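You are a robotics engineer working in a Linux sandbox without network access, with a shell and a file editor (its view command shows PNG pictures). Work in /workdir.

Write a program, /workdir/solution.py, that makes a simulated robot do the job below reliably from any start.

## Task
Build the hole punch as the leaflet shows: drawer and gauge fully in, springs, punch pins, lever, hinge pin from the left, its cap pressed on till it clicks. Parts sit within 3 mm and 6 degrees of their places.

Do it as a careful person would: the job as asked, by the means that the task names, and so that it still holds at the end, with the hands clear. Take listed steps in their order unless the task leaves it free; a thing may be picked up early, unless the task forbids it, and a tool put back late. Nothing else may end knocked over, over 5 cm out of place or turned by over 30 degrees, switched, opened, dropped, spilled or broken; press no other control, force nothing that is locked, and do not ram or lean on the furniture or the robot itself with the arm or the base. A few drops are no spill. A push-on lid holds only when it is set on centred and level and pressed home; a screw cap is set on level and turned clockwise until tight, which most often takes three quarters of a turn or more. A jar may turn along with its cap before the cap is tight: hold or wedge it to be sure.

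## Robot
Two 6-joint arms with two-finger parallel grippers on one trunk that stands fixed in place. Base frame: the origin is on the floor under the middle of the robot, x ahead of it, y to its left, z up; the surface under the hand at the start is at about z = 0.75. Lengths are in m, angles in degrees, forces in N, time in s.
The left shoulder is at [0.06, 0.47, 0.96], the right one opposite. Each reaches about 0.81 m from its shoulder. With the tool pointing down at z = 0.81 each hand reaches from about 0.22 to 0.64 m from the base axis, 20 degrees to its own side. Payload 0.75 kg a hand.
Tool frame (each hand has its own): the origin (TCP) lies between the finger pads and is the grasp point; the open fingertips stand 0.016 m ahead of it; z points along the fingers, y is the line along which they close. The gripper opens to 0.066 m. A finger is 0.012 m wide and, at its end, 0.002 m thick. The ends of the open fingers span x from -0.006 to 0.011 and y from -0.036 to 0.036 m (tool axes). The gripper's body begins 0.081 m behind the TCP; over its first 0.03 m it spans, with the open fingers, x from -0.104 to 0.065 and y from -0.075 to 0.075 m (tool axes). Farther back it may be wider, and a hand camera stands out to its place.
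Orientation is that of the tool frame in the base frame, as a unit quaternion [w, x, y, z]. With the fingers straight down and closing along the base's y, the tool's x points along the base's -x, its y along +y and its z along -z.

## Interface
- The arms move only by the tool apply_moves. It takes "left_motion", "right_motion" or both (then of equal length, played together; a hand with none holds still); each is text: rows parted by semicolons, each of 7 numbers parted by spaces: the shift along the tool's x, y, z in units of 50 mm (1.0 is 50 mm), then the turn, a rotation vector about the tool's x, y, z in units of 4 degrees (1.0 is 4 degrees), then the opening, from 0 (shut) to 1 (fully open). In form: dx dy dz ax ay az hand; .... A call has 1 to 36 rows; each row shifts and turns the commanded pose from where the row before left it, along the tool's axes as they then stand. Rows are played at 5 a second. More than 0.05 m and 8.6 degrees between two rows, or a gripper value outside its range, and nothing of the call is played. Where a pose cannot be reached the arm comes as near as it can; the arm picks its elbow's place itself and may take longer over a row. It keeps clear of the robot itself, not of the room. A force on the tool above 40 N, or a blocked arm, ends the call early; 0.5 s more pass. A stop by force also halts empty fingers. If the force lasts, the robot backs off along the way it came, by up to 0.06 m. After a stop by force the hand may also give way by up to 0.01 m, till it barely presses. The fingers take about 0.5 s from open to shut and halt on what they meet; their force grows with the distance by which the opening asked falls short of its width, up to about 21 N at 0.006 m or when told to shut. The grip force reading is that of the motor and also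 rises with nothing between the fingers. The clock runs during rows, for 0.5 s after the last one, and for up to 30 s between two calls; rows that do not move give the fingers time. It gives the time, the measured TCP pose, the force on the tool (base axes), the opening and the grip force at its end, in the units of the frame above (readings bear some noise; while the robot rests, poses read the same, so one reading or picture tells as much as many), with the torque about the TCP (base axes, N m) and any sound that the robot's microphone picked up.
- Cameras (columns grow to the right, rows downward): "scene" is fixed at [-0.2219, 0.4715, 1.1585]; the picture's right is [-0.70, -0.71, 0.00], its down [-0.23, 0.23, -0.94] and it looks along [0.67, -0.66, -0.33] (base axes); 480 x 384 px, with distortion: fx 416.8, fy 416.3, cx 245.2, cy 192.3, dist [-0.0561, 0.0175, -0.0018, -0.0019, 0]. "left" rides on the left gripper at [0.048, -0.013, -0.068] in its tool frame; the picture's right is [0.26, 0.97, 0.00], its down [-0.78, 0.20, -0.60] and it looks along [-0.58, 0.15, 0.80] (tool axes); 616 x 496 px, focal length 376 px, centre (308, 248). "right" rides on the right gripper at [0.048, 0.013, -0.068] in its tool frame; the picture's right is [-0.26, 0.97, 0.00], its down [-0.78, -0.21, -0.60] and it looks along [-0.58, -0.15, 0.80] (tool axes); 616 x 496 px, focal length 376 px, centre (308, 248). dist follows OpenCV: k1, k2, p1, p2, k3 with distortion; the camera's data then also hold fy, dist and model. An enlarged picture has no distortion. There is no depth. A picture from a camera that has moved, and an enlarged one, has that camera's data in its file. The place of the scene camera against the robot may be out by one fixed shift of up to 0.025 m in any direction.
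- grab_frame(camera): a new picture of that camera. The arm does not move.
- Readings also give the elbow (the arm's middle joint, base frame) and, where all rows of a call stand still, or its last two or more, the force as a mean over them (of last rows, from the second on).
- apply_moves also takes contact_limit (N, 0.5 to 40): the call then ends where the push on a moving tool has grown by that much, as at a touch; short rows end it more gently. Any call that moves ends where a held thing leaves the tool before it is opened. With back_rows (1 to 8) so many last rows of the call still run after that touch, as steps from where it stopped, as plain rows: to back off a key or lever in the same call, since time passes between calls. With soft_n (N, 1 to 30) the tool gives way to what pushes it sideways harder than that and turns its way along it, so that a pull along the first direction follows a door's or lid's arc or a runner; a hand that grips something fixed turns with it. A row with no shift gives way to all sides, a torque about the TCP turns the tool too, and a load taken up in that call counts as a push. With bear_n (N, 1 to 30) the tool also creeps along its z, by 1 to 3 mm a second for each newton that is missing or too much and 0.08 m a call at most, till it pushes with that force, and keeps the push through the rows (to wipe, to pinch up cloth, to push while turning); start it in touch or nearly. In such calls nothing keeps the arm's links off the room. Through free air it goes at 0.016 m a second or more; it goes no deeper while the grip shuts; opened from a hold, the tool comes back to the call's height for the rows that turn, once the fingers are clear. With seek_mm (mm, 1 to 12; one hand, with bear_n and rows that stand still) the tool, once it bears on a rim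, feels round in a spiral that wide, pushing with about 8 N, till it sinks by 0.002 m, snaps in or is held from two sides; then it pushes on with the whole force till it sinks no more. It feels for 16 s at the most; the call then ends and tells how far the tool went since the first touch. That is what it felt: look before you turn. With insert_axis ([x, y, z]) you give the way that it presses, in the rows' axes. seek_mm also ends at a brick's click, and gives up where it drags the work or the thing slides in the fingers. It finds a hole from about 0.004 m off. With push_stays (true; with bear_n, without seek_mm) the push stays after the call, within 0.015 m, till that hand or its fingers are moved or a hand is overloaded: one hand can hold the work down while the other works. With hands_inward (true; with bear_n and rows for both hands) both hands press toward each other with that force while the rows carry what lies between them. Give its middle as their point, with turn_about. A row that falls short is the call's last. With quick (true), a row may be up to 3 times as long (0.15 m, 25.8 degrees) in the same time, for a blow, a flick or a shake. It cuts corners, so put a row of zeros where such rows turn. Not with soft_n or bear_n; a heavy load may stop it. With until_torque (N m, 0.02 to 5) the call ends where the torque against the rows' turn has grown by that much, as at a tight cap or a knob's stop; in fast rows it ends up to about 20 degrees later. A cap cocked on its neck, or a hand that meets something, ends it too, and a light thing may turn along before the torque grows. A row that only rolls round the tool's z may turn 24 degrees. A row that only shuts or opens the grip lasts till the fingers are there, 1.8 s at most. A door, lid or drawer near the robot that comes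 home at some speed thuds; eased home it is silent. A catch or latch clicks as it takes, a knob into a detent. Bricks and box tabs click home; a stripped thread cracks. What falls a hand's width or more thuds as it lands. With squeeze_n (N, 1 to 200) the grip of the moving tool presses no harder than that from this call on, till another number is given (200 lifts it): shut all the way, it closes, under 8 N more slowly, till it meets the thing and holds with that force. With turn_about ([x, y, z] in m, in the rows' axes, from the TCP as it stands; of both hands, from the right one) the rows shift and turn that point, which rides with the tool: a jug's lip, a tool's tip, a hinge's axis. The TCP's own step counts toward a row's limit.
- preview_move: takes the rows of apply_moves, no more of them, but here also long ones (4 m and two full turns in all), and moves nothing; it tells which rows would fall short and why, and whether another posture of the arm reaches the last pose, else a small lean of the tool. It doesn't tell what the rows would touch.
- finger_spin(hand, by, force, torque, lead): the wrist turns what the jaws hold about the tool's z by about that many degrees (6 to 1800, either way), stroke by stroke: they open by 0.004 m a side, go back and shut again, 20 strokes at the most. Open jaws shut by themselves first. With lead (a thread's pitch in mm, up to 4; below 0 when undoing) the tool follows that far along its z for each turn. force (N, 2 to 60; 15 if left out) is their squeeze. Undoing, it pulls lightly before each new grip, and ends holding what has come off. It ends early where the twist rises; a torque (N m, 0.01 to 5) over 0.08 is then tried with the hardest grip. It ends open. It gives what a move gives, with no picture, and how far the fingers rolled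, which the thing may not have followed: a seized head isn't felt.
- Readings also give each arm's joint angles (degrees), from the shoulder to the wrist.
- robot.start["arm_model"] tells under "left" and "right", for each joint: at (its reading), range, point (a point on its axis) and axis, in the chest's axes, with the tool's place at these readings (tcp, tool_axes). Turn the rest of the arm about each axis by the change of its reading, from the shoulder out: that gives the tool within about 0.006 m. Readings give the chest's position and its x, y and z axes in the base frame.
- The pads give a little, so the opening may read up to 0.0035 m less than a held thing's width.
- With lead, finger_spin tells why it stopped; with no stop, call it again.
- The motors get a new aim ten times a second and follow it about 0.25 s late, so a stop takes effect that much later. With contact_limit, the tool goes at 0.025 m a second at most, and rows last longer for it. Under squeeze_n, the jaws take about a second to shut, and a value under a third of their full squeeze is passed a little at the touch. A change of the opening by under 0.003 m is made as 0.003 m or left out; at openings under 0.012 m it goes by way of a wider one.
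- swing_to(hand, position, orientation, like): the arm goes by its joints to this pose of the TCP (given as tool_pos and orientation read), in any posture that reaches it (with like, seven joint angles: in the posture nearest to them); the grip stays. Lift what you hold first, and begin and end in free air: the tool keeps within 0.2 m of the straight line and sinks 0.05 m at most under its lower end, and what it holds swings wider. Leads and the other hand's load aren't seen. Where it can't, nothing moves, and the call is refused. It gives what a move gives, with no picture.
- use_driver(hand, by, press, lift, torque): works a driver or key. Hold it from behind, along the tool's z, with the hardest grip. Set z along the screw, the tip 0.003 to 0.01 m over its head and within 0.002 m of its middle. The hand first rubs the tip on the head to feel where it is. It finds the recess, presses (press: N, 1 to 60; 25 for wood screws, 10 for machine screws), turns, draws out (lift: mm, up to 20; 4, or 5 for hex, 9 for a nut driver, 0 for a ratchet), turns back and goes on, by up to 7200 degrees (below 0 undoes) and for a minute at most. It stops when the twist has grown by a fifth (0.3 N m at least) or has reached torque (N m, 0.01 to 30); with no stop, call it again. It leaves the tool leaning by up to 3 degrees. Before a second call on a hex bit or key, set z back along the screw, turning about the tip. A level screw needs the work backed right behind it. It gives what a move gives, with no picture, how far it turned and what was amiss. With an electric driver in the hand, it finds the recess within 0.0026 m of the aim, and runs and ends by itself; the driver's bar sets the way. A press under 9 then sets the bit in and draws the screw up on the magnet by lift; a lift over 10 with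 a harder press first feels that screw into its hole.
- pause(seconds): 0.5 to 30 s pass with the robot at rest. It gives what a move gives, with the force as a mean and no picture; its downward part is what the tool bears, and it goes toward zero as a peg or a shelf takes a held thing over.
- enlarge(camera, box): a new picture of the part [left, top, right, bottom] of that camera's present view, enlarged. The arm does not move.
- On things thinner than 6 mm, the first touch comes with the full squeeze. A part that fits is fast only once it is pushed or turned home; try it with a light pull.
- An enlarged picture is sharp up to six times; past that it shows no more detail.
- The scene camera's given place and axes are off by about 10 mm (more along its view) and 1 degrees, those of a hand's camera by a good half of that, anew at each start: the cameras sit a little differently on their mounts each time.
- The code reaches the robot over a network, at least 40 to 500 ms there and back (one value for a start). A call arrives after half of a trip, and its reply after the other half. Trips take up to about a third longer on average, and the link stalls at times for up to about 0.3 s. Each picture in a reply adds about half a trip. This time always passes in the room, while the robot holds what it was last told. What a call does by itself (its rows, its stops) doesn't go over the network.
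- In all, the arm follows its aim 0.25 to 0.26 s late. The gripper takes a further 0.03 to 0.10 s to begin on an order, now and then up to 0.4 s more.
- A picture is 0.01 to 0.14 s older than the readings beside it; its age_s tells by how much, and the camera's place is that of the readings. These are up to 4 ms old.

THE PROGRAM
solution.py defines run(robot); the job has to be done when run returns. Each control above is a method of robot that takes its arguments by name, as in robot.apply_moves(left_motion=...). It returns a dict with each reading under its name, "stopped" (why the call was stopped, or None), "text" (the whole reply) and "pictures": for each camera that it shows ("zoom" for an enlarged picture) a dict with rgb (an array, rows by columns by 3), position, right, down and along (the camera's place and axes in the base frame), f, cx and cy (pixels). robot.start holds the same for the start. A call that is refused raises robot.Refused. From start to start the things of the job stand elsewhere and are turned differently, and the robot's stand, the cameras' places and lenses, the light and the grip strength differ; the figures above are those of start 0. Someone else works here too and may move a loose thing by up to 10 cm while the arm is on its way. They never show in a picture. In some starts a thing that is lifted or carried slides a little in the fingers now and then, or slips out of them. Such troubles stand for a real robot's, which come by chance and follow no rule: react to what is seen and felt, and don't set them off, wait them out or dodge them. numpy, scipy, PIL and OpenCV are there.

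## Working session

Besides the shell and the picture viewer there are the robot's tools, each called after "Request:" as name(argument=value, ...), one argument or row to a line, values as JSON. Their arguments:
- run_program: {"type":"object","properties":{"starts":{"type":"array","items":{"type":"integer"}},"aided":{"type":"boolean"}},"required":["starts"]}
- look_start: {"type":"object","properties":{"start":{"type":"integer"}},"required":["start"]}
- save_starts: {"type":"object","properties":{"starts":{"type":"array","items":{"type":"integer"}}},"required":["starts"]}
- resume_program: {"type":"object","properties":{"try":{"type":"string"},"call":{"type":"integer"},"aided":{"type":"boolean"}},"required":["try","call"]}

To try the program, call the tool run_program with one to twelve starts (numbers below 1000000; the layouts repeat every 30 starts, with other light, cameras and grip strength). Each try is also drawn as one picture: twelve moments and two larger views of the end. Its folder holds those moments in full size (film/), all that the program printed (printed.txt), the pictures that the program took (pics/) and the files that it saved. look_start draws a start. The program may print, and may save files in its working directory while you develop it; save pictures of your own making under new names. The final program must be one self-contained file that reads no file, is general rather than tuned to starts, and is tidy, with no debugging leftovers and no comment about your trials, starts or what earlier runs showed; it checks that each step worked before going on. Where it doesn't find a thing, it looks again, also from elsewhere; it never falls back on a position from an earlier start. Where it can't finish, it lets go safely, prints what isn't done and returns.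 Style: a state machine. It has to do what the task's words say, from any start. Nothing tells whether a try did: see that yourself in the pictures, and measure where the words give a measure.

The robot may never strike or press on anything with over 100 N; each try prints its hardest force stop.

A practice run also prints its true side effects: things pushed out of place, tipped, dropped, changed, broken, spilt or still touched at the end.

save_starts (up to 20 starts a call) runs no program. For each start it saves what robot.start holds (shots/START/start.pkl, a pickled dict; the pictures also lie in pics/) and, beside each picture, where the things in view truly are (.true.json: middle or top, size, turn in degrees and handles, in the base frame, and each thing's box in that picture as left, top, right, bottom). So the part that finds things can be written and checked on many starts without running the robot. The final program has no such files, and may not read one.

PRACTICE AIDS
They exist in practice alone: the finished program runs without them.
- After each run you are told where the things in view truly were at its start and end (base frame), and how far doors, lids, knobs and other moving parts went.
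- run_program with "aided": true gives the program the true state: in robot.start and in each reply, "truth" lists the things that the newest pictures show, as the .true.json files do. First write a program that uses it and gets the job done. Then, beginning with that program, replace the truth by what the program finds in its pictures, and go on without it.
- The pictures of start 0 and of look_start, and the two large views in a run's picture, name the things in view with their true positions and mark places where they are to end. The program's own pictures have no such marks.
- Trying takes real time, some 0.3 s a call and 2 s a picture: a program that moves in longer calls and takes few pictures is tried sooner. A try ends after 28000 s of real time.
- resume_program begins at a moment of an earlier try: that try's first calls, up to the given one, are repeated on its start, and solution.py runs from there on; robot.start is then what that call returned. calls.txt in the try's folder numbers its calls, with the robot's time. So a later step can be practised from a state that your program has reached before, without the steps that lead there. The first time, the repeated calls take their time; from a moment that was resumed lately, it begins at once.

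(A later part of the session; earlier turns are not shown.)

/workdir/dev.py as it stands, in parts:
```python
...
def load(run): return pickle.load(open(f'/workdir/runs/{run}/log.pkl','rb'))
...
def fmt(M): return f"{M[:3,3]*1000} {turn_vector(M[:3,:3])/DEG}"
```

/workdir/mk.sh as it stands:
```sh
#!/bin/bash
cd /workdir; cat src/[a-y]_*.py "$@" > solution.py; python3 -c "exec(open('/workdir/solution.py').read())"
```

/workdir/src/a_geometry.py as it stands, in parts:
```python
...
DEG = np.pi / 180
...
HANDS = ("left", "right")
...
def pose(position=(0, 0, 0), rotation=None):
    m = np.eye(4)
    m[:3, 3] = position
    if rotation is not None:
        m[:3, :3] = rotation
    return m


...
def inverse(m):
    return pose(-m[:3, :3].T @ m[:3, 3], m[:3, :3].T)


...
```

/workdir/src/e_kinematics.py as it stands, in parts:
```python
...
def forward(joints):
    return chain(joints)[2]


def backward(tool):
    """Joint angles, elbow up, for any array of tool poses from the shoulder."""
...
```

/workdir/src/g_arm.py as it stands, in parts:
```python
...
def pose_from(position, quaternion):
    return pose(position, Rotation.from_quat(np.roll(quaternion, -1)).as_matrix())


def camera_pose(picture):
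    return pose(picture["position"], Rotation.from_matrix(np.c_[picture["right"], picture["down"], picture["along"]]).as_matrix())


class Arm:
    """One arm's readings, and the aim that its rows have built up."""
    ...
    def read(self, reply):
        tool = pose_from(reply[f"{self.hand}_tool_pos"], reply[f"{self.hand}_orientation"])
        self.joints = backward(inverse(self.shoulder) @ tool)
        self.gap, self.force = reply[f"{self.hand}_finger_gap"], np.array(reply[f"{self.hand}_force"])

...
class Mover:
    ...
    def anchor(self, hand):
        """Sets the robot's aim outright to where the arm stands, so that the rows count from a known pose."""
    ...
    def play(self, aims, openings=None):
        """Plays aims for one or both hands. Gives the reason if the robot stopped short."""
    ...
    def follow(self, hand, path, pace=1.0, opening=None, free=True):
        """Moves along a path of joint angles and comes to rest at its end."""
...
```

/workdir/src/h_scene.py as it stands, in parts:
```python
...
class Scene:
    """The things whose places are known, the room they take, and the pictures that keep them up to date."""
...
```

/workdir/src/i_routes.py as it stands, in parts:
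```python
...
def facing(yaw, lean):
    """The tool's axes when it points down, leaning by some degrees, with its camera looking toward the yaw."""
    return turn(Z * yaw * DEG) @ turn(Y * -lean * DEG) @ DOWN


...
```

```bash
cd /workdir; cat src/l_handling.py z_debug.py t_job.py show.py dev.py v1.py; ls runs
```

```text
# ---------------------------------------------------------------- taking, fitting and pushing

DITHER = [(0, 0)] * 4 + [(r * np.cos(a), r * np.sin(a)) for r in (0.6, 1.1) for a in np.arange(0, 2 * np.pi, np.pi / 3)]


class Lost(Trouble):
    """A part is not where it was thought to be."""


class Handler:
    """The motions that touch the parts."""

    def __init__(self, scene, router):
        self.scene, self.belief, self.mover, self.router = scene, scene.belief, scene.mover, router

    def checked(self, reason):
        if reason:
            raise Trouble(f"the robot stopped: {reason}")

    def inspect(self, hand, name, wide=True):
        """Looks at a part, whole and enlarged. Gives whether it was seen, and the pictures' fits of it."""
        fits = [self.scene.look(hand, [name]).fits[name]] if wide else []
        fits.append(self.scene.look(hand, [name], self.scene.corners(name)).fits[name])
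        return fits[-1].taken and fits[-1].support > 0.45

    def pick(self, name, kind, plan):
        hand, belief, arm = plan.hand, self.belief, self.scene.arms[plan.hand]

        def grasp(height=0.0):
            return moved(belief.world(name) @ plan.pick_spin @ plan.hold, Z * height)

        wide_open = min(FULL_GAP, plan.opening + 0.03)
        roomy = self.scene.clearance(hand, grasp(0.018), wide_open) > 0.004
        self.router.travel(hand, grasp(HOVER), wide_open if roomy else plan.opening)
        if not self.inspect(hand, name):
            raise Lost(f"the {name} is not where it was")
        self.checked(self.mover.glide(hand, grasp(0.018)))
        if not self.inspect(hand, name, wide=False):
            raise Lost(f"the {name} is not where it was")
        self.checked(self.mover.glide(hand, grasp(0.014), opening=plan.opening))
        self.checked(self.mover.glide(hand, grasp(0.0007), 0.15))
        self.mover.settle(hand, grasp(), 0.6)
        self.checked(self.mover.set_opening(hand, plan.grip.width - 0.003, 6))
        self.checked(self.mover.set_opening(hand, 0))
        if not -0.0045 < arm.gap - plan.grip.width < 0.003:
            self.mover.set_opening(hand, plan.opening, 3)
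            raise Lost(f"the fingers did not get the {name}")
        self._take_along(name, plan)
        self.checked(self.mover.glide(hand, moved(belief.world(hand), Z * 0.028), 0.15))
        if not self.inspect(hand, name, wide=False) and arm.gap < plan.grip.width - 0.0045:
            raise Lost(f"the {name} did not come along")

    def _take_along(self, name, plan):
        """The fingers have centred and squared the part; it now rides with the hand."""
        belief = self.belief
        belief.attach(name, plan.hand)
        local = belief.local[name] @ plan.pick_spin
        point = apply(local, plan.grip.point)
        local = turned_about(local, point, turn_onto(local[:3, :3] @ plan.grip.closing, Y))
        belief.local[name] = moved(local, -Y * point[1]) @ inverse(plan.pick_spin)
        belief.loosen(name, spread([0.5, 0.3, 0.4], [1, 1.5, 1], inverse(belief.local[name]) @ pose(Grip.PINCH)))

    def let_go(self, name, plan, parent):
        """Opens a little and lifts the hand clear."""
        hand = plan.hand
        self.belief.attach(name, parent)
        self.belief.loosen(name, spread(0.7, 1.5))
        self.mover.set_opening(hand, plan.release, 5)
        self.mover.glide(hand, moved(self.belief.world(hand), Z * 0.03), 0.15)

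    def put_down(self, name, plan, spot):
        hand = plan.hand

        def tool(height):
            return moved(spot, Z * height) @ plan.place_spin @ inverse(self.belief.local[name] @ plan.pick_spin)

        self.router.travel(hand, tool(0.025))
        self.inspect(hand, name)
        self.checked(self.mover.glide(hand, tool(0.001), 0.15, free=False))
        self.let_go(name, plan, None)
        self.belief.put(name, None, spot, lying_doubt(spot, 3, 4, 0.5, 1))


class Fitting:
    """Leads one held part into its seat."""

    def __init__(self, handler, name, seat, plan):
        self.handler, self.scene, self.belief, self.mover = handler, handler.scene, handler.belief, handler.mover
        self.name, self.seat, self.plan, self.hand = name, seat, plan, plan.hand
        self.watcher = None
        self.sideways = np.array([X, np.cross(seat.way, X)])

    def held(self):
        return self.belief.local[self.name] @ self.plan.pick_spin @ inverse(self.plan.place_spin)

    def tool(self, short, offset=(0, 0)):
        """The tool's pose that has the part so far short of its seat."""
        return self.belief.world("base") @ moved(self.seat.short(short), np.dot(offset, self.sideways) * MM) @ inverse(self.held())

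    def tip(self):
        return apply(self.held(), self.seat.tip)

    def error(self):
        """How far the part's tip is short of its seat, and how far to the side of its way."""
        away = apply(inverse(self.belief.world("base")) @ self.belief.world(self.hand), self.tip()) - apply(self.seat.pose, self.seat.tip)
        return -away @ self.seat.way, self.sideways @ away

    def focus(self):
        """Points on the part's leading end."""
        corners = self.scene.shapes[self.name].feelers
        near = np.abs((corners - self.seat.tip) @ self.seat.pose[:3, :3].T @ self.seat.way) < 0.025
        return apply(self.belief.world(self.name), corners[near])

    def look(self, wide=False):
        """Measures part and base with the own camera and the watching one."""
        seen = False
        for hand in filter(None, (self.watcher, self.hand)):
            if wide:
                self.scene.look(hand, [self.name])
            seen |= self.scene.look(hand, [self.name], self.focus(), 0.022).fits[self.name].taken
        if self.scene.arms[self.hand].gap < self.plan.grip.width - 0.0045:
            raise Lost(f"the {self.name} has left the fingers")
        return seen

    def approach(self, sight=None):
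        start = self.seat.mouths[0] + STAND_OFF
        self.handler.router.travel(self.hand, self.tool(start))
        self.belief.loosen(self.name, spread([0.3, 0.1, 0.3], [0.2, 1, 0.2], inverse(self.belief.local[self.name]) @ pose(Grip.PINCH)))
        if sight is not None:
            toward = -unit(sight) * 0.004
            ends = [self.tool(short) for short in (start, self.seat.let_go)]
            points = np.array([apply(self.tool(start + k * 0.003), self.tip()) + toward * 2 for k in range(-3, 4)])
            if self.handler.router.watch(other(self.hand), points, sight, ends):
                self.watcher = other(self.hand)
        self.look(wide=True)

    def line_up(self, short):
        for _ in range(3):
            self.mover.settle(self.hand, self.tool(short), 0.8, self.tip(), 3)
            self.look()
            along, aside = self.error()
            if np.linalg.norm(aside) < 1.2 * MM and abs(along - short) < 1.5 * MM:
                break
        self.mover.settle(self.hand, self.tool(short), 0.4, self.tip(), 3)

    def feel_in(self, mouth):
        """Creeps on with a light push, moving about a little where the part meets a rim."""
        goal = max(mouth - 0.0022, self.seat.let_go + 0.0005)
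        for offset in DITHER:
            along = self.error()[0]
            if along < goal:
                break
            self.handler.checked(self.mover.creep(self.hand, self.tool(along - 0.0013, offset), self.tip()))
        self.belief.loosen("base", lying_doubt(self.belief.world("base"), 0.4, 0.3, 0.01, 0.01))
        self.look()
        return self.error()[0] < goal + 0.0007

    def pass_mouth(self, mouth):
        for _ in range(3):
            self.line_up(mouth + 0.002)
            if self.feel_in(mouth):
                return
        raise Trouble(f"the {self.name} does not go in")

    def slide_to(self, short):
        self.handler.checked(self.mover.glide(self.hand, self.tool(short), 0.1, free=False))
        self.belief.loosen("base", lying_doubt(self.belief.world("base"), 0.7, 0.5, 0.01, 0.01))


import pickle,time,os,copy,traceback
np.set_printoptions(precision=2,suppress=True,linewidth=220)
U=np.r_[[1000]*3,[57.3]*3];DBG=dict(n=0,calls=0,t0=time.process_time())
def say(*a):
    print(f"[{DBG['calls']}]",*a,file=open('out.txt','a'))
def _wrap(cls,name,after):
    f=getattr(cls,name)
    def g(self,*a,**k):
        r=f(self,*a,**k);after(self,r,*a,**k);return r
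    setattr(cls,name,g)
class _Counting:
    def __init__(s,r): s.r=r;s.start=r.start;s.Refused=r.Refused
    def __getattr__(s,n):
        def call(**k):
            o=getattr(s.r,n)(**k);DBG['calls']+=1
            if o.get('stopped'): say('STOPPED',o['stopped'])
            for line in o['text'].split('\n'):
                if 'sound' in line or 'reach' in line: say('TEXT',line[:200])
            return o
        return call
def _looked(S,v,hand,*a,**k):
    DBG['n']+=1;im=(255*(v.rgb/255.)**0.75).astype(np.uint8).copy();cols=[(255,0,255),(0,255,0),(0,220,255),(255,128,0)]
    for i,n in enumerate(S.shapes):
        S.screen(v,[n]);e=Edges(v,S.shapes[n],S.belief.world(n),5,900);x,y=np.round(e.pixels).astype(int).T
        c=cols[min(i,2) if n in v.fits else 3];im[y,x]=c;im[y,x+1]=c
    cv2.imwrite(f"L{DBG['n']:03d}.jpg",im[:,:,::-1],[1,92])
    say(f"L{DBG['n']}",hand,f"z{v.f/376:.1f}",' '.join(f"{n or 'board'}:{f.support:.2f}/{f.count}{'' if f.taken else '!'}{f.note}" for n,f in v.fits.items() if f.count))
_wrap(Scene,'look',_looked)
_measure=Scene.measure
def measure(S,v,n):
    c=v.hand+' camera';r0=inverse(S.belief.world(c))@S.belief.world(n);f=_measure(S,v,n);r1=inverse(S.belief.world(c))@S.belief.world(n)
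    m=S.shapes[n].middle if n else apply(inverse(r0),[0,0,0.15]);f.note=f"({np.linalg.norm(apply(r1,m)-apply(r0,m))*1000:.1f},{size_of(difference(r0,r1))[1]:.1f}d)";return f
Scene.measure=measure
def fmtp(M): return f"{M[:3,3]*1000} {turn_vector(M[:3,:3])/DEG}"
_wrap(Finder,'find',lambda F,r,n,*a:say('find',n,r and fmtp(F.belief.world(n)),f"cpu {time.process_time()-DBG['t0']:.0f}"))
_wrap(Scene,'find_fingers',lambda S,r,h:say('fingers',h,r,difference(S.arms[h].mount,S.belief.local[h+' camera'])*U))
_wrap(Scene,'find_board',lambda S,r,h:say('board',h,r))
def _planned(P,r,n,*a): say('plans',n,[(p.hand,p.lean,round(float(p.cost))) for p in r[:4]])
_wrap(Planner,'stopover',lambda P,r,n,*a:say('stopover',n,r and (fmtp(r[0]),r[1].hand,r[1].lean)))
_wrap(Handler,'pick',lambda H,r,n,k,p:say('picked',n,p.hand,p.lean,'gap',H.scene.arms[p.hand].gap*1000,'slip',difference(inverse(p.pick_spin@p.hold),H.belief.local[n])*U))
_wrap(Router,'watch',lambda R,r,h,*a:say('watch',h,r,R.belief.world(h+' camera')[:3,3]*1000))
def _fit(tag):
    def f(F,r,*a,**k):
        al,si=F.error();d=F.belief.doubt(F.name,'base');L=lever_of(pose(-F.seat.tip));sd=np.sqrt(np.diag(L@d@L.T))*U
        say('  ',tag,f'short {al*1000:.1f} aside',si*1000,'rot',difference(F.tool(al),F.belief.world(F.hand))[3:]*57.3,'F',F.scene.arms[F.hand].force,*(('sd',sd,'base',F.belief.world('base')[:2,3]*1000) if tag=='look' else ()))
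    return f
for n in('look','slide_to','line_up'): _wrap(Fitting,n,_fit(n))
_init=Fitting.__init__
def _new(F,*a): _init(F,*a);DBG['F']=F
Fitting.__init__=_new
def _crept(M,r,h,*a):
    F=DBG.get('F')
    if F and F.scene.held_by(h)==F.name: al,si=F.error();say('     creep',f'{al*1000:.1f}',si*1000,M.arms[h].force)
_wrap(Mover,'creep',_crept)
def save_state(tag,S,extra=None):
    B=S.belief;pickle.dump(dict(B=B.__dict__,arms={h:a.__dict__ for h,a in S.arms.items()},names=list(S.shapes),calls=DBG['calls'],extra=extra,lens=S.robot.start['pictures']),open(f'state_{tag}.pkl','wb'));say('STATE',tag,f"cpu {time.process_time()-DBG['t0']:.0f}")
def run(robot):
    robot=_Counting(robot)
    try: go(robot)
    except Exception: say(traceback.format_exc());print(traceback.format_exc()[-300:])
def go(robot):
    S=Scene(robot);R=Router(S);B=S.belief;Fd=Finder(S,R);P=Planner(S);H=Handler(S,R)
    for h in HANDS: S.mover.anchor(h)
    for h in HANDS: R.park(h)
    for h,reg,names in(('right',RIGHT_SIDE,['hinge pin','cap','drawer','right pin','left pin']),('left',LEFT_SIDE,['lever','gauge','right spring','left spring'])):
        Fd.calibrate(h);V=Fd.survey(reg)
        for n in names: Fd.find(n,SEATS[n].kind,V,reg)
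        R.park(h)
    save_state('survey',S)
    for n in('drawer','gauge'):
        seat=SEATS[n];pl=P.to_seat(n,seat,B.world(n));_planned(P,pl,n);p=pl[0]
        H.pick(n,seat.kind,p);F=Fitting(H,n,seat,p);F.approach();F.pass_mouth(seat.mouths[0]);F.slide_to(seat.let_go);F.look();H.let_go(n,p,'base');H.inspect(p.hand,n)
        say(n,fmtp(inverse(seat.pose)@B.local[n]));save_state(n,S);R.park(p.hand)
import sys,cv2,numpy as np
r=sys.argv[1];I=[int(a) for a in sys.argv[2].split(',')];cols=int(sys.argv[3]) if len(sys.argv)>3 else 3;sc=float(sys.argv[4]) if len(sys.argv)>4 else 0.85
ims=[]
for i in I:
    a=cv2.imread(f'/workdir/runs/{r}/L{i:03d}.jpg');a=cv2.resize(a,(int(616*sc),int(496*sc)),interpolation=cv2.INTER_AREA if sc<1 else cv2.INTER_CUBIC);cv2.putText(a,str(i),(4,16),0,0.6,(0,0,0),3);cv2.putText(a,str(i),(4,16),0,0.6,(0,255,255),1);ims.append(a)
while len(ims)%cols: ims.append(ims[0]*0)
cv2.imwrite('/workdir/pics/a.png',np.vstack([np.hstack(ims[i:i+cols]) for i in range(0,len(ims),cols)]))
import pickle,glob,sys,time,json,os
for _f in sorted(glob.glob('/workdir/src/[a-y]_*.py')): exec(compile(open(_f).read(),_f,'exec'))
np.set_printoptions(precision=3,suppress=True,linewidth=170)
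def load(run): return pickle.load(open(f'/workdir/runs/{run}/log.pkl','rb'))
def campose(p): return pose(p['position'],Rotation.from_matrix(np.c_[p['right'],p['down'],p['along']]).as_matrix())
def overlay(view,items,scale=1,gain=None):
    im=view.rgb.astype(np.float32)
    if gain: im=255*(im/255)**gain
    im=cv2.resize(im.astype(np.uint8),None,fx=scale,fy=scale,interpolation=cv2.INTER_CUBIC)
    cols=[(255,0,255),(0,255,0),(0,200,255),(255,128,0),(255,0,0),(0,0,255)]
    for k,(sh,pl) in enumerate(items):
        e=Edges(view,sh,pl,step=4.0/scale,most=3000)
        for p in e.pixels:
            x,y=np.round((p+0.5)*scale-0.5).astype(int); im[y,x]=cols[k%6]
            if scale<2: im[y,x+1]=cols[k%6]
    return im
def sheet(ims,cols=3,out='/workdir/pics/a.png',tags=None,scale=1):
    ims=[np.ascontiguousarray(cv2.resize(i,None,fx=scale,fy=scale,interpolation=cv2.INTER_AREA) if scale!=1 else i.copy()) for i in ims]
    for i,t in zip(ims,tags or []): cv2.putText(i,str(t),(4,14),0,0.5,(0,0,0),3); cv2.putText(i,str(t),(4,14),0,0.5,(255,255,0),1)
    while len(ims)%cols: ims.append(ims[0]*0)
    cv2.imwrite(out,np.vstack([np.hstack(ims[i:i+cols]) for i in range(0,len(ims),cols)])[:,:,::-1])
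def fmt(M): return f"{M[:3,3]*1000} {turn_vector(M[:3,:3])/DEG}"
from dev import *
def mkview(t):
    rgb,f,c,cam,h,tool,gap=t
    v=View(dict(rgb=rgb,f=f,cx=c[0]+.5,cy=c[1]+.5),cam);v.hand=h;v.hands=[(make_fingers(round(gap*1000,1)),tool,0.0007)];return v
if __name__=='__main__':
    ims=[]
    for r,I in(('015_start0',(0,2,8)),('015_start5',(0,3,6))):
        L=load(r)
        for i in I:
            v=mkview(L[i]['view']);ims.append(overlay(v,[(BOARD,np.eye(4)),(BASE,np.eye(4)),v.hands[0][:2]],1,0.7))
    sheet(ims,3)
002_start1
004_start0
005_start0
005_start7
006_start0
007_start0
008_start10
008_start3
008_start4
009_start0
009_start7
010_start0
011_start0
012_start0
013_start0
013_start7
014_start0
015_start0
015_start5
016_start11
016_start18
016_start2
016_start6
016_start8
017_start0
```

```bash
cd /workdir; ls runs/017_start0 | head -80; cut -c1-230 runs/017_start0/out.txt | sed -n 20,140p; python3 show.py 017_start0 24,25,26,27,28,29 3 0.85
```

```text
L001.jpg
L002.jpg
L003.jpg
L004.jpg
L005.jpg
L006.jpg
L007.jpg
L008.jpg
L009.jpg
L010.jpg
L011.jpg
L012.jpg
L013.jpg
L014.jpg
L015.jpg
L016.jpg
L017.jpg
L018.jpg
L019.jpg
L020.jpg
L021.jpg
L022.jpg
L023.jpg
L024.jpg
L025.jpg
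L026.jpg
L027.jpg
L028.jpg
L029.jpg
L030.jpg
L031.jpg
L032.jpg
L033.jpg
L034.jpg
L035.jpg
calls.txt
film
film.png
out.txt
pics
printed.txt
solution.py
state_drawer.pkl
state_survey.pkl
[39] find gauge [-82.27 307.08  -0.13] [ -0.01   0.32 -89.96] cpu 33
[39] find right spring [116.41  91.96  -0.08] [-0.24  0.45  0.18] cpu 35
[39] find left spring [104.02 176.14  -0.1 ] [-0.33  0.29  0.19] cpu 45
[40] STATE survey cpu 45
[40] plans drawer [('right', 12, 19), ('right', 20, 20)]
[42] L10 right z1.0 board:1.00/119(2.2,0.1d) drawer:0.94/205(3.0,0.5d)
[43] L11 right z1.0 board:1.00/122(0.2,0.0d) drawer:0.95/205(0.2,0.0d)
[45] L12 right z1.0 board:1.00/109(0.4,0.0d) drawer:0.95/247(0.1,0.1d)
[55] L13 right z1.0 board:1.00/81(0.4,0.0d) drawer:0.87/284(0.4,0.6d)
[55] picked drawer right 12 gap 29.7 slip [-0.11  0.21 -0.4   0.58 -0.09 -0.02]
[59] L14 right z1.0 board:0.60/97(2.2,0.3d) base:0.76/411(0.7,0.1d) drawer:0.86/279(0.7,0.6d)
[60] L15 right z2.2 board:0.55/21(0.1,0.0d) base:0.73/311(0.1,0.1d) drawer:0.81/341(0.5,0.5d)
[60]    look short 130.7 aside [1.11 1.29] rot [-0.59 -0.25  0.13] F [ 4.4  3.7 -2.7] sd [0.33 0.23 0.31 0.34 0.22 0.15] base [-0.15 -0.02]
[64] L16 right z2.2 board:0.53/6!(0.0,0.0d) base:0.72/303(0.3,0.1d) drawer:0.79/324(0.1,0.0d)
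[64]    look short 120.9 aside [ 1.56 -0.36] rot [ 0.12  0.06 -0.02] F [ 0.9  0.9 -0.2] sd [0.33 0.22 0.29 0.25 0.21 0.16] base [-0.15 -0.01]
[66]      creep 121.0 [-1.1  -0.08] [ 0.2  0.6 -0.7]
[67]      creep 121.1 [-0.8  -0.07] [ 0.1 -0.1 -1.1]
[68] L17 right z2.2 board:0.48/7!(0.0,0.0d) base:0.74/299(0.1,0.1d) drawer:0.79/324(0.0,0.0d)
[68]    look short 120.8 aside [ 0.7  -0.26] rot [ 0.02 -0.21 -0.01] F [ 0.1 -0.1 -1.1] sd [0.29 0.2  0.26 0.21 0.2  0.15] base [-0.15 -0.01]
[69]      creep 121.4 [-1.09 -0.51] [-0.8 -1.2 -0.3]
[70]      creep 121.8 [-0.35 -0.9 ] [ 1.  -0.3 -1.5]
[71]      creep 121.6 [-0.09 -0.63] [ 3.4  2.7 -0.7]
[71]    line_up short 121.6 aside [-0.09 -0.63] rot [ 0.09 -0.41  0.09] F [ 3.4  2.7 -0.7]
[72]      creep 121.2 [-0.47  0.08] [-1.8 -1.  -0.6]
[73]      creep 120.9 [-0.49  0.23] [ 0.2 -1.1 -1. ]
[74]      creep 120.5 [-0.14 -0.02] [ 0.6 -0.6 -1.6]
[75]      creep 120.2 [-0.04  0.09] [-0.3  0.5 -0.4]
[76]      creep 120.2 [-0.6   0.29] [-4.8 -4.3  0.7]
[77]      creep 120.0 [-1.08  0.26] [-3.1 -2.2 -0.1]
[78]      creep 119.5 [-1.32  0.2 ] [-1.4 -1.2  0.7]
[79]      creep 118.6 [-0.66  0.08] [-0.2  0.   0. ]
[80]      creep 116.9 [-0.62  0.21] [ 4.   4.2 -1.5]
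[81] L18 right z2.2 base:0.73/304(0.4,0.0d) drawer:0.84/232(0.0,0.0d)
[81]    look short 116.0 aside [0.52 0.04] rot [-0.07 -0.49 -0.25] F [ 4.   4.2 -1.5] sd [0.31 0.21 0.26 0.21 0.2  0.21] base [-0.02 -0.06]
[82]    slide_to short 92.7 aside [-0.84  1.75] rot [-0.47  0.3  -0.04] F [-3.8 -4.5 -0.2]
[83] L19 right z2.2 board:0.58/22(0.6,0.0d) base:0.77/431(0.6,0.3d) drawer:0.85/148(0.8,1.1d)
[83]    look short 91.5 aside [0.97 0.94] rot [-1.34 -0.15  0.45] F [-3.8 -4.5 -0.2] sd [3.01 0.34 0.61 0.64 0.71 0.31] base [-0.03 -0.13]
[86] L20 right z1.0 board:0.92/301(0.5,0.2d) base:0.82/490(0.2,0.2d) drawer:0.94/150(1.2,0.9d)
[87] L21 right z1.0 board:0.92/313(0.1,0.0d) base:0.82/490(0.1,0.1d) drawer:0.94/154(0.1,0.4d)
[87] drawer [-91.44  -0.48  -3.17] [ 0.41 -0.88 -0.14]
[87] STATE drawer cpu 48
[88] plans gauge [('left', 20, 14), ('left', 12, 18), ('left', 28, 20), ('left', 36, 26)]
[90] L22 left z1.0 board:0.90/234(1.5,0.3d) base:0.78/431(0.3,0.1d) gauge:0.91/43(0.9,0.1d)
[91] L23 left z1.0 board:0.89/238(0.1,0.0d) base:0.78/439(0.1,0.0d) gauge:0.88/44(0.1,0.0d)
[93] L24 left z1.0 board:0.92/212(0.2,0.1d) base:0.77/369(0.3,0.0d) gauge:0.81/58(0.1,0.0d)
[101] L25 left z1.0 board:0.91/105(0.4,0.1d) base:0.81/127(0.1,0.0d) gauge:0.76/134(0.5,0.6d)
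[101] picked gauge left 20 gap 10.200000000000001 slip [-0.05  0.47 -0.49  0.5   0.34 -0.1 ]
[103] L26 left z1.0 board:0.87/100(1.1,0.1d) base:0.79/140(0.3,0.1d) gauge:0.90/130(0.2,0.3d)
[104] L27 left z2.1 board:0.53/16(0.1,0.0d) base:0.78/85(0.1,0.1d) gauge:0.81/122(0.3,0.3d)
[104]    look short 111.1 aside [-0.01 -2.79] rot [ 0.21  0.6  -0.12] F [-3.3  5.1 -1.1] sd [0.84 0.26 0.56 0.37 0.58 0.21] base [ 0.17 -0.01]
[106]      creep 102.0 [0.02 0.27] [-2.   1.   0.3]
[107] L28 left z2.1 board:0.62/76(0.2,0.1d) base:0.82/45(2.6,2.5d) gauge:0.81/120(0.1,0.1d)
[107]    look short 100.9 aside [ 6.47 -0.44] rot [0.78 0.25 1.96] F [-2.   1.   0.3] sd [0.93 0.4  0.56 0.32 0.54 0.95] base [-2.08  1.26]
[109]      creep 103.1 [ 0.01 -0.24] [-1.6  3.4 -2.1]
[110]      creep 101.9 [0.4  0.51] [-2.2  0.9 -0.2]
[111] L29 left z2.1 board:0.63/59(0.1,0.1d) base:0.81/55(2.1,2.1d) gauge:0.80/121(0.0,0.0d)
[111]    look short 101.9 aside [0.33 0.08] rot [-1.02 -0.16 -2.01] F [-2.2  0.9 -0.2] sd [0.98 0.37 0.57 0.3  0.53 0.86] base [-3.13 -0.55]
[113]      creep 101.0 [0.6  0.42] [ 1.8 -2.7 -1.3]
[114]      creep 101.8 [-0.63  0.31] [-1.8  0.8 -1.5]
[114]    line_up short 101.8 aside [-0.63  0.31] rot [-0.05 -0.18  0.01] F [-1.8  0.8 -1.5]
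[115]      creep 101.1 [-0.11  0.66] [-0.7 -0.2 -0.6]
[116]      creep 100.8 [-0.06  0.54] [-1.5  1.3 -0.6]
[117]      creep 100.8 [-0.77  0.11] [-3.2  4.8 -0.9]
[118]      creep 100.6 [ 0.21 -0.  ] [ 0.2  0.8 -0.6]
[119]      creep 100.1 [0.52 0.19] [ 1.6 -0.8 -0.1]
[120]      creep 99.9 [0.98 0.68] [-1.7  0.6 -1.7]
[121]      creep 99.8 [0.78 0.78] [-0.7  1.2 -2.1]
[122]      creep 99.8 [0.83 0.56] [ 0.8 -1.6 -2.2]
[123]      creep 99.8 [0.56 0.48] [-0.1 -1.3 -1.7]
[124]      creep 100.7 [-1.15 -0.8 ] [-3.1  3.4  0.7]
[125]      creep 99.6 [ 0.18 -0.19] [ 0.6 -0.4 -1.5]
[126]      creep 99.3 [0.44 0.22] [ 1.2  0.5 -0.9]
[127]      creep 99.4 [-0.28  0.48] [-0.8  1.6 -0.4]
[128]      creep 100.1 [-1.01  0.1 ] [-3.8  3.3 -0.3]
[129]      creep 100.2 [-1.67 -0.38] [-1.7  2.7 -1. ]
[130]      creep 100.2 [-0.7  -0.47] [ 1.4 -0.8 -0.6]
[131] L30 left z2.1 board:0.60/81(0.2,0.0d) base:0.75/53(0.2,0.1d) gauge:0.92/105(0.0,0.0d)
[131]    look short 99.6 aside [ 0.71 -0.98] rot [ 0.15 -0.04  1.03] F [ 1.4 -0.8 -0.6] sd [0.93 0.32 0.57 0.29 0.52 0.72] base [-3.19 -0.74]
[133]      creep 101.7 [-0.33  0.1 ] [-1.7  2.1 -0.9]
[134] L31 left z2.1 board:0.61/75(0.1,0.0d) base:0.80/53(0.1,0.0d) gauge:0.82/119(0.1,0.0d)
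[134]    look short 101.3 aside [ 1.25 -0.16] rot [0.03 0.07 0.34] F [-1.7  2.1 -0.9] sd [0.86 0.36 0.53 0.28 0.5  0.61] base [-3.17 -0.84]
[135]      creep 101.4 [-0.78  1.26] [-3.2  3.9  0.1]
[136]      creep 101.9 [-0.45  0.63] [-1.   0.7 -1.2]
[137] L32 left z2.1 board:0.61/76(0.3,0.0d) base:0.65/52(0.2,0.2d) gauge:0.82/120(0.0,0.0d)
[137]    look short 101.3 aside [0.98 0.29] rot [0.13 0.12 0.22] F [-1.   0.7 -1.2] sd [0.81 0.37 0.51 0.26 0.49 0.56] base [-3.37 -0.93]
[138]      creep 102.2 [-1.01  0.95] [-0.7  1.7 -0.4]
[139]      creep 101.6 [-0.37  1.55] [ 3.  -2.2 -0.1]
[140]      creep 102.4 [-1.6   0.85] [-0.8  1.4 -1.4]
[140]    line_up short 102.4 aside [-1.6   0.85] rot [0.64 0.39 0.64] F [-0.8  1.4 -1.4]
[141]      creep 102.4 [-2.04  0.83] [-2.3  2.  -0.4]
[142]      creep 102.8 [-1.76  0.82] [-2.8  2.8 -1.1]
[143]      creep 102.5 [-1.26  0.91] [-1.7  1.4 -1.6]
[144]      creep 102.1 [-1.65  1.01] [-2.7  1.5  0.9]
[145]      creep 101.5 [-0.5   1.74] [ 0.4  0.2 -0.8]
[146]      creep 102.3 [-1.51  1.43] [-1.6  2.1 -1.6]
[147]      creep 102.2 [-1.6  1.5] [-2.2  3.3 -0.5]
[148]      creep 102.3 [-2.    1.38] [-1.2  1.  -0.9]
[149]      creep 103.1 [-1.84  0.89] [-3.5  2.8 -1. ]
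[150]      creep 103.9 [-1.98  0.66] [-0.7  1.5 -0.9]
[151]      creep 103.3 [0.03 0.49] [ 1.1 -0.8 -1.9]
[152]      creep 102.7 [0.04 1.35] [ 0.   0.4 -1.2]
[153]      creep 102.3 [-0.2   1.66] [-1.8  2.  -0.8]
[154]      creep 102.1 [-0.4   1.56] [ 1.5 -1.9 -1.7]
[155]      creep 102.5 [-0.83  0.97] [-2.6  3.7 -1. ]
[156]      creep 102.3 [-0.65  0.8 ] [-0.7  1.  -0.9]
[157] L33 left z2.1 board:0.60/78(0.1,0.0d) base:0.83/39(0.8,0.1d) gauge:0.78/119(0.0,0.0d)
[157]    look short 100.8 aside [0.91 0.68] rot [1.29 1.61 1.08] F [-0.7  1.  -0.9] sd [0.88 0.65 0.54 0.26 0.48 0.58] base [-3.29 -0.25]
[160]      creep 101.9 [-1.2   0.61] [-1.5  1.3 -0.5]
[161] L34 left z2.1 board:0.61/68(0.1,0.0d) base:0.80/54(0.3,0.2d) gauge:0.81/118(0.1,0.0d)
[161]    look short 101.6 aside [0.35 0.07] rot [ 0.47 -0.05  0.49] F [-1.5  1.3 -0.5] sd [0.82 0.3  0.51 0.26 0.48 0.52] base [-3.33 -0.48]
[162]      creep 102.1 [-1.09  0.98] [-1.6  2.5 -0.7]
[164]      creep 102.8 [0.49 0.47] [-0.7  0.3 -1.9]
[164]    line_up short 102.8 aside [0.49 0.47] rot [0.11 0.2  0.29] F [-0.7  0.3 -1.9]
[165]      creep 102.3 [0.45 0.65] [-2.9  2.4 -1.1]
[166]      creep 103.0 [-0.03  0.39] [-2.1  3.7 -2.2]
[167]      creep 101.7 [-0.19  0.96] [ 0.9 -0.1 -0.7]
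[168]      creep 100.5 [0.92 1.1 ] [ 2.8 -4.1 -0.5]
[169]      creep 100.8 [ 0.19 -0.04] [-2.   1.5  0.1]
[170]      creep 99.8 [1.13 0.91] [-0.3 -0.4 -0.5]
[171]      creep 99.3 [0.99 1.22] [-1.   1.3 -1.7]
[172]      creep 99.1 [0.89 1.22] [-1.1  0.5 -1.1]
```

View /workdir/pics/a.png

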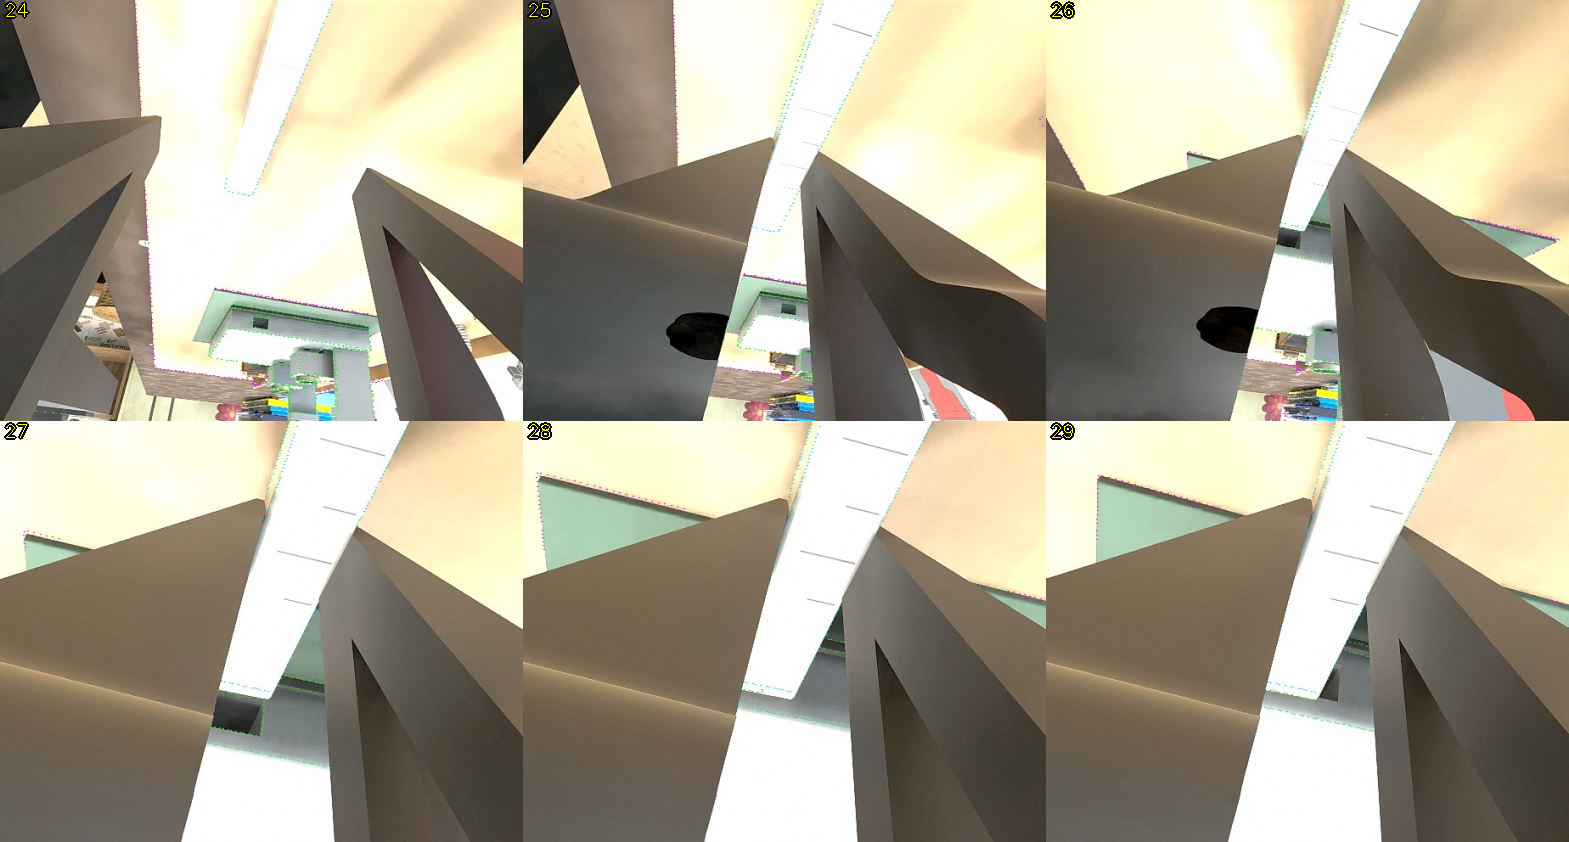

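View /workdir/start0/pics/000_scene.png

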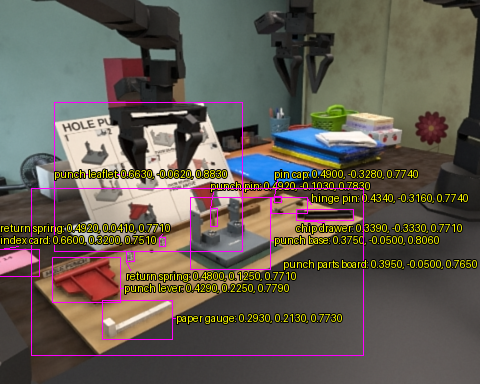

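```bash
cd /workdir; sed -n 60,72p runs/017_start0/calls.txt | cut -c1-400; ls runs/017_start0/pics | head; cat runs/017_start0/pics/$(ls runs/017_start0/pics | grep json | sed -n 20p); echo; cat start0/pics/000_left.json; echo; cat start0/pics/000_right.json; ls runs/014_start0 runs/013_start0 | head -30
```

```text
60 198.5 s enlarge
61 201.1 s apply_moves
62 203.3 s apply_moves
63 205.5 s apply_moves
64 205.8 s enlarge
65 208.4 s apply_moves
66 215.4 s apply_moves
67 222.3 s apply_moves
68 222.6 s enlarge
69 230.1 s apply_moves
70 237.1 s apply_moves
71 244.3 s apply_moves
72 251.3 s apply_moves
000_left.json
000_left.png
000_right.json
000_right.png
000_scene.json
000_scene.png
009_right.json
009_right.png
011_right.json
011_right.png
{"position": [0.2884, 0.0311, 1.0603], "right": [-0.2302, 0.9702, 0.0759], "down": [0.9646, 0.2172, 0.1495], "along": [0.1285, 0.1075, -0.9859], "f": 376.0, "cx": 308.0, "cy": 248.0, "age_s": 0.028}
{"position": [0.2825, 0.1153, 1.0495], "right": [-0.2535, 0.9671, 0.0219], "down": [0.785, 0.1924, 0.5888], "along": [0.5652, 0.1665, -0.808], "f": 376.0, "cx": 308.0, "cy": 248.0, "age_s": 0.046}
{"position": [0.2552, -0.1707, 1.1608], "right": [0.2509, 0.9678, -0.0181], "down": [0.7848, -0.1923, 0.5891], "along": [0.5667, -0.1621, -0.8078], "f": 376.0, "cx": 308.0, "cy": 248.0, "age_s": 0.047}runs/013_start0:
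calls.txt
film
film.png
log.pkl
pics
printed.txt
solution.py

runs/014_start0:
calls.txt
film
film.png
log.pkl
pics
printed.txt
solution.py
```

```bash
cd /workdir; cat > /tmp/m.py <<'E'
exec(open('/workdir/dev.py').read())
for s in range(0,30,3):
    st=pickle.load(open(f'/workdir/shots/{s}/start.pkl','rb'))
    for h in HANDS:
        t=pose_from(st[h+'_tool_pos'],st[h+'_orientation']);print(s,h,fmt(inverse(t)@camera_pose(st['pictures'][h])), fmt(Arm(st,h).mount))
print(st['pictures']['left'].keys(), st.keys())
E
python3 /tmp/m.py; cat e10.py | head -60
```

```text
0 left [ 47.129 -13.762 -68.205] [-31.157 -23.918  72.482] [ 47.129 -13.762 -68.205] [-31.157 -23.918  72.482]
0 right [ 47.173  13.488 -68.068] [-25.724 -33.362 100.854] [ 47.173  13.488 -68.068] [-25.724 -33.362 100.854]
3 left [ 48.636 -13.46  -68.172] [-31.156 -23.964  72.315] [ 48.636 -13.46  -68.172] [-31.156 -23.964  72.315]
3 right [ 45.942  12.127 -67.948] [-25.668 -33.444 100.77 ] [ 45.942  12.127 -67.948] [-25.668 -33.444 100.77 ]
6 left [ 45.524 -12.382 -64.226] [-31.064 -24.042  72.314] [ 45.524 -12.382 -64.226] [-31.064 -24.042  72.314]
6 right [ 46.647  12.299 -68.288] [-25.559 -33.448 100.777] [ 46.647  12.299 -68.288] [-25.559 -33.448 100.777]
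9 left [ 46.609 -11.952 -68.278] [-31.162 -24.06   72.441] [ 46.609 -11.952 -68.278] [-31.162 -24.06   72.441]
9 right [ 48.48   12.916 -68.397] [-25.756 -33.361 100.953] [ 48.48   12.916 -68.397] [-25.756 -33.361 100.953]
12 left [ 47.371 -13.95  -68.203] [-31.244 -23.896  72.471] [ 47.371 -13.95  -68.203] [-31.244 -23.896  72.471]
12 right [ 46.503  13.463 -68.221] [-25.717 -33.347 100.873] [ 46.503  13.463 -68.221] [-25.717 -33.347 100.873]
15 left [ 46.129 -13.115 -68.316] [-31.17  -23.916  72.438] [ 46.129 -13.115 -68.316] [-31.17  -23.916  72.438]
15 right [ 47.681  13.876 -68.336] [-25.737 -33.375 100.822] [ 47.681  13.876 -68.336] [-25.737 -33.375 100.822]
18 left [ 46.445 -12.126 -68.14 ] [-31.209 -24.005  72.493] [ 46.445 -12.126 -68.14 ] [-31.209 -24.005  72.493]
18 right [ 48.365  13.225 -68.2  ] [-25.734 -33.323 100.793] [ 48.365  13.225 -68.2  ] [-25.734 -33.323 100.793]
21 left [ 48.075 -13.478 -68.343] [-31.047 -24.108  72.33 ] [ 48.075 -13.478 -68.343] [-31.047 -24.108  72.33 ]
21 right [ 46.308  12.443 -68.179] [-25.692 -33.359 100.821] [ 46.308  12.443 -68.179] [-25.692 -33.359 100.821]
24 left [ 47.965 -13.421 -68.309] [-31.135 -24.052  72.527] [ 47.965 -13.421 -68.309] [-31.135 -24.052  72.527]
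24 right [ 46.506  12.88  -68.451] [-25.631 -33.338 100.884] [ 46.506  12.88  -68.451] [-25.631 -33.338 100.884]
27 left [ 46.688 -11.345 -68.265] [-31.144 -24.024  72.37 ] [ 46.688 -11.345 -68.265] [-31.144 -24.024  72.37 ]
27 right [ 48.772  12.885 -68.306] [-25.602 -33.492 100.694] [ 48.772  12.885 -68.306] [-25.602 -33.492 100.694]
dict_keys(['position', 'right', 'down', 'along', 'f', 'cx', 'cy', 'age_s', 'rgb']) dict_keys(['stopped', 'text', 'time_s', 'left_tool_pos', 'left_orientation', 'left_force', 'left_torque', 'left_finger_gap', 'left_finger_force', 'left_joint angles', 'left_elbow', 'right_tool_pos', 'right_orientation', 'right_force', 'right_torque', 'right_finger_gap', 'right_finger_force', 'right_joint angles', 'right_elbow', 'chest position', 'chest axes', 'pictures', 'arm_model'])
import pickle
def run(robot):
    D=np.diag([-1.,1,-1]);M=pose([0.36,0.02,0.90],turn(Z*-1.2)@turn(Y*-0.35)@D)
    q=Rotation.from_matrix(M[:3,:3]).as_quat();log=[]
    def show(o,tag):
        p=robot.enlarge(camera='left',box=[205,60,411,226])['pictures']['zoom']
        log.append((tag,{k:v for k,v in o.items() if k!='pictures'},p))
    robot.swing_to(hand='left',position=[float(v) for v in M[:3,3]],orientation=[float(q[3])]+[float(v) for v in q[:3]])
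    robot.pause(seconds=30);show(robot.pause(seconds=30),'p')
    for tag,r,n in[('zero','0 0 0 0 0 0 1',3),('pm','0.006 0 0 0 0 0 1;-0.006 0 0 0 0 0 1',10),('pm2','0.04 0 0 0 0 0 1;-0.04 0 0 0 0 0 1',6),('step','0 0.02 0 0 0 0 1',14)]:
        for i in range(n): show(robot.apply_moves(left_motion=r),tag)
    pickle.dump(log,open('log.pkl','wb'))
```

```bash
cd /workdir; cat > e11.py <<'E'
import pickle
def run(robot):
    S=Scene(robot);M=S.mover;log=[]
    take=M.take
    def tk(r):
        o=take(r);log.append(('r',{k:v for k,v in r.items() if k!='pictures'},{h:(a.aim.copy(),a.joints.copy(),a.shoulder) for h,a in M.arms.items()}));return o
    M.take=tk
    def pic(h):
        p=robot.enlarge(camera=h,box=[205,60,411,226])['pictures']['zoom'];log.append(('p',h,{k:v for k,v in p.items() if k!='rgb'}))
    for h in HANDS: M.anchor(h)
    h='left';a=M.arms[h]
    def J(p,R): return backward(inverse(a.shoulder)@pose(p,R))
    for yaw in (0,-45,-90,60):
        M.follow(h,[J([0.30,0.14,0.92],facing(yaw,20))],0.8,0.0);M.play({h:[a.aim]*3});pic(h)
    R=facing(-90,20)
    M.follow(h,[J([0.30,0.13,0.86],R)],0.8)
    z=0.80
    M.follow(h,[J([0.30,0.13,z],R)],0.3)
    while z>0.74:
        z-=0.005;M.follow(h,[J([0.30,0.13,z],R)],0.2,free=False)
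        zz=(a.shoulder@forward(a.joints))[2,3];print(round(z,3),round(zz,4),a.force)
        if zz-z>0.009: break
    base=a.aim.copy();log.append(('mark',))
    for j,amt in enumerate([2,0.6,0.6,5,2,5]):
        for s in (0.5,1,0,-0.5,-1,0):
            M.play({h:[base+np.eye(6)[j]*amt*s*DEG]*8})
    M.follow(h,[J([0.30,0.13,0.86],R)],0.3)
    pickle.dump(log,open('log.pkl','wb'))
E
./mk.sh e11.py
```

```text
(no output)
```

Request:
run_program(
  starts=[0],
)

```text
start 0: the program ran to its end; ended at 140 s after 59 calls; force stops 0; side effects: none; picture: runs/018_start0/film.png
truly, at the start (base frame, m): chip drawer middle [0.339, -0.333, 0.771], turned 48.0 degrees; paper gauge middle [0.293, 0.213, 0.773], turned -90.0 degrees; return spring middle [0.492, 0.041, 0.771], turned 38.0 degrees; punch pin middle [0.492, -0.103, 0.783], turned -168.0 degrees; return spring middle [0.48, 0.125, 0.771], turned -90.0 degrees; punch pin middle [0.508, -0.177, 0.783], turned -115.0 degrees; punch lever middle [0.429, 0.225, 0.779], turned -90.0 degrees; hinge pin middle [0.434, -0.316, 0.774], turned 0.0 degrees; pin cap middle [0.49, -0.328, 0.774], turned -157.0 degrees; punch base middle [0.375, -0.05, 0.806], turned -90.0 degrees; punch parts board middle [0.395, -0.05, 0.765], turned -90.0 degrees; punch leaflet middle [0.663, -0.062, 0.883], turned -88.0 degrees; index card middle [0.66, 0.32, 0.751], turned -87.0 degrees
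truly, at the end (base frame, m): chip drawer middle [0.339, -0.333, 0.771], turned 48.0 degrees; paper gauge middle [0.293, 0.213, 0.773], turned -90.0 degrees; return spring middle [0.492, 0.041, 0.771], turned 38.0 degrees; punch pin middle [0.492, -0.103, 0.783], turned -168.0 degrees; return spring middle [0.48, 0.125, 0.771], turned -90.0 degrees; punch pin middle [0.508, -0.177, 0.783], turned -115.0 degrees; punch lever middle [0.429, 0.225, 0.779], turned -90.0 degrees; hinge pin middle [0.435, -0.316, 0.774], turned 0.0 degrees; pin cap middle [0.49, -0.328, 0.774], turned -157.0 degrees; punch base middle [0.375, -0.05, 0.806], turned -90.0 degrees; punch parts board middle [0.395, -0.05, 0.765], turned -90.0 degrees; punch leaflet middle [0.663, -0.062, 0.883], turned -88.0 degrees; index card middle [0.66, 0.32, 0.751], turned -87.0 degrees
0.795 0.7947 [-0.9  1.3 -2.9]
0.79 0.7899 [-0.5  0.  -0.6]
0.785 0.7843 [ 2.4 -1.2 -0.1]
0.78 0.782 [-1.8  2.2  5.3]
0.775 0.7823 [-4.6  7.   9.4]
0.77 0.7822 [-8.  10.6 21.5]
```

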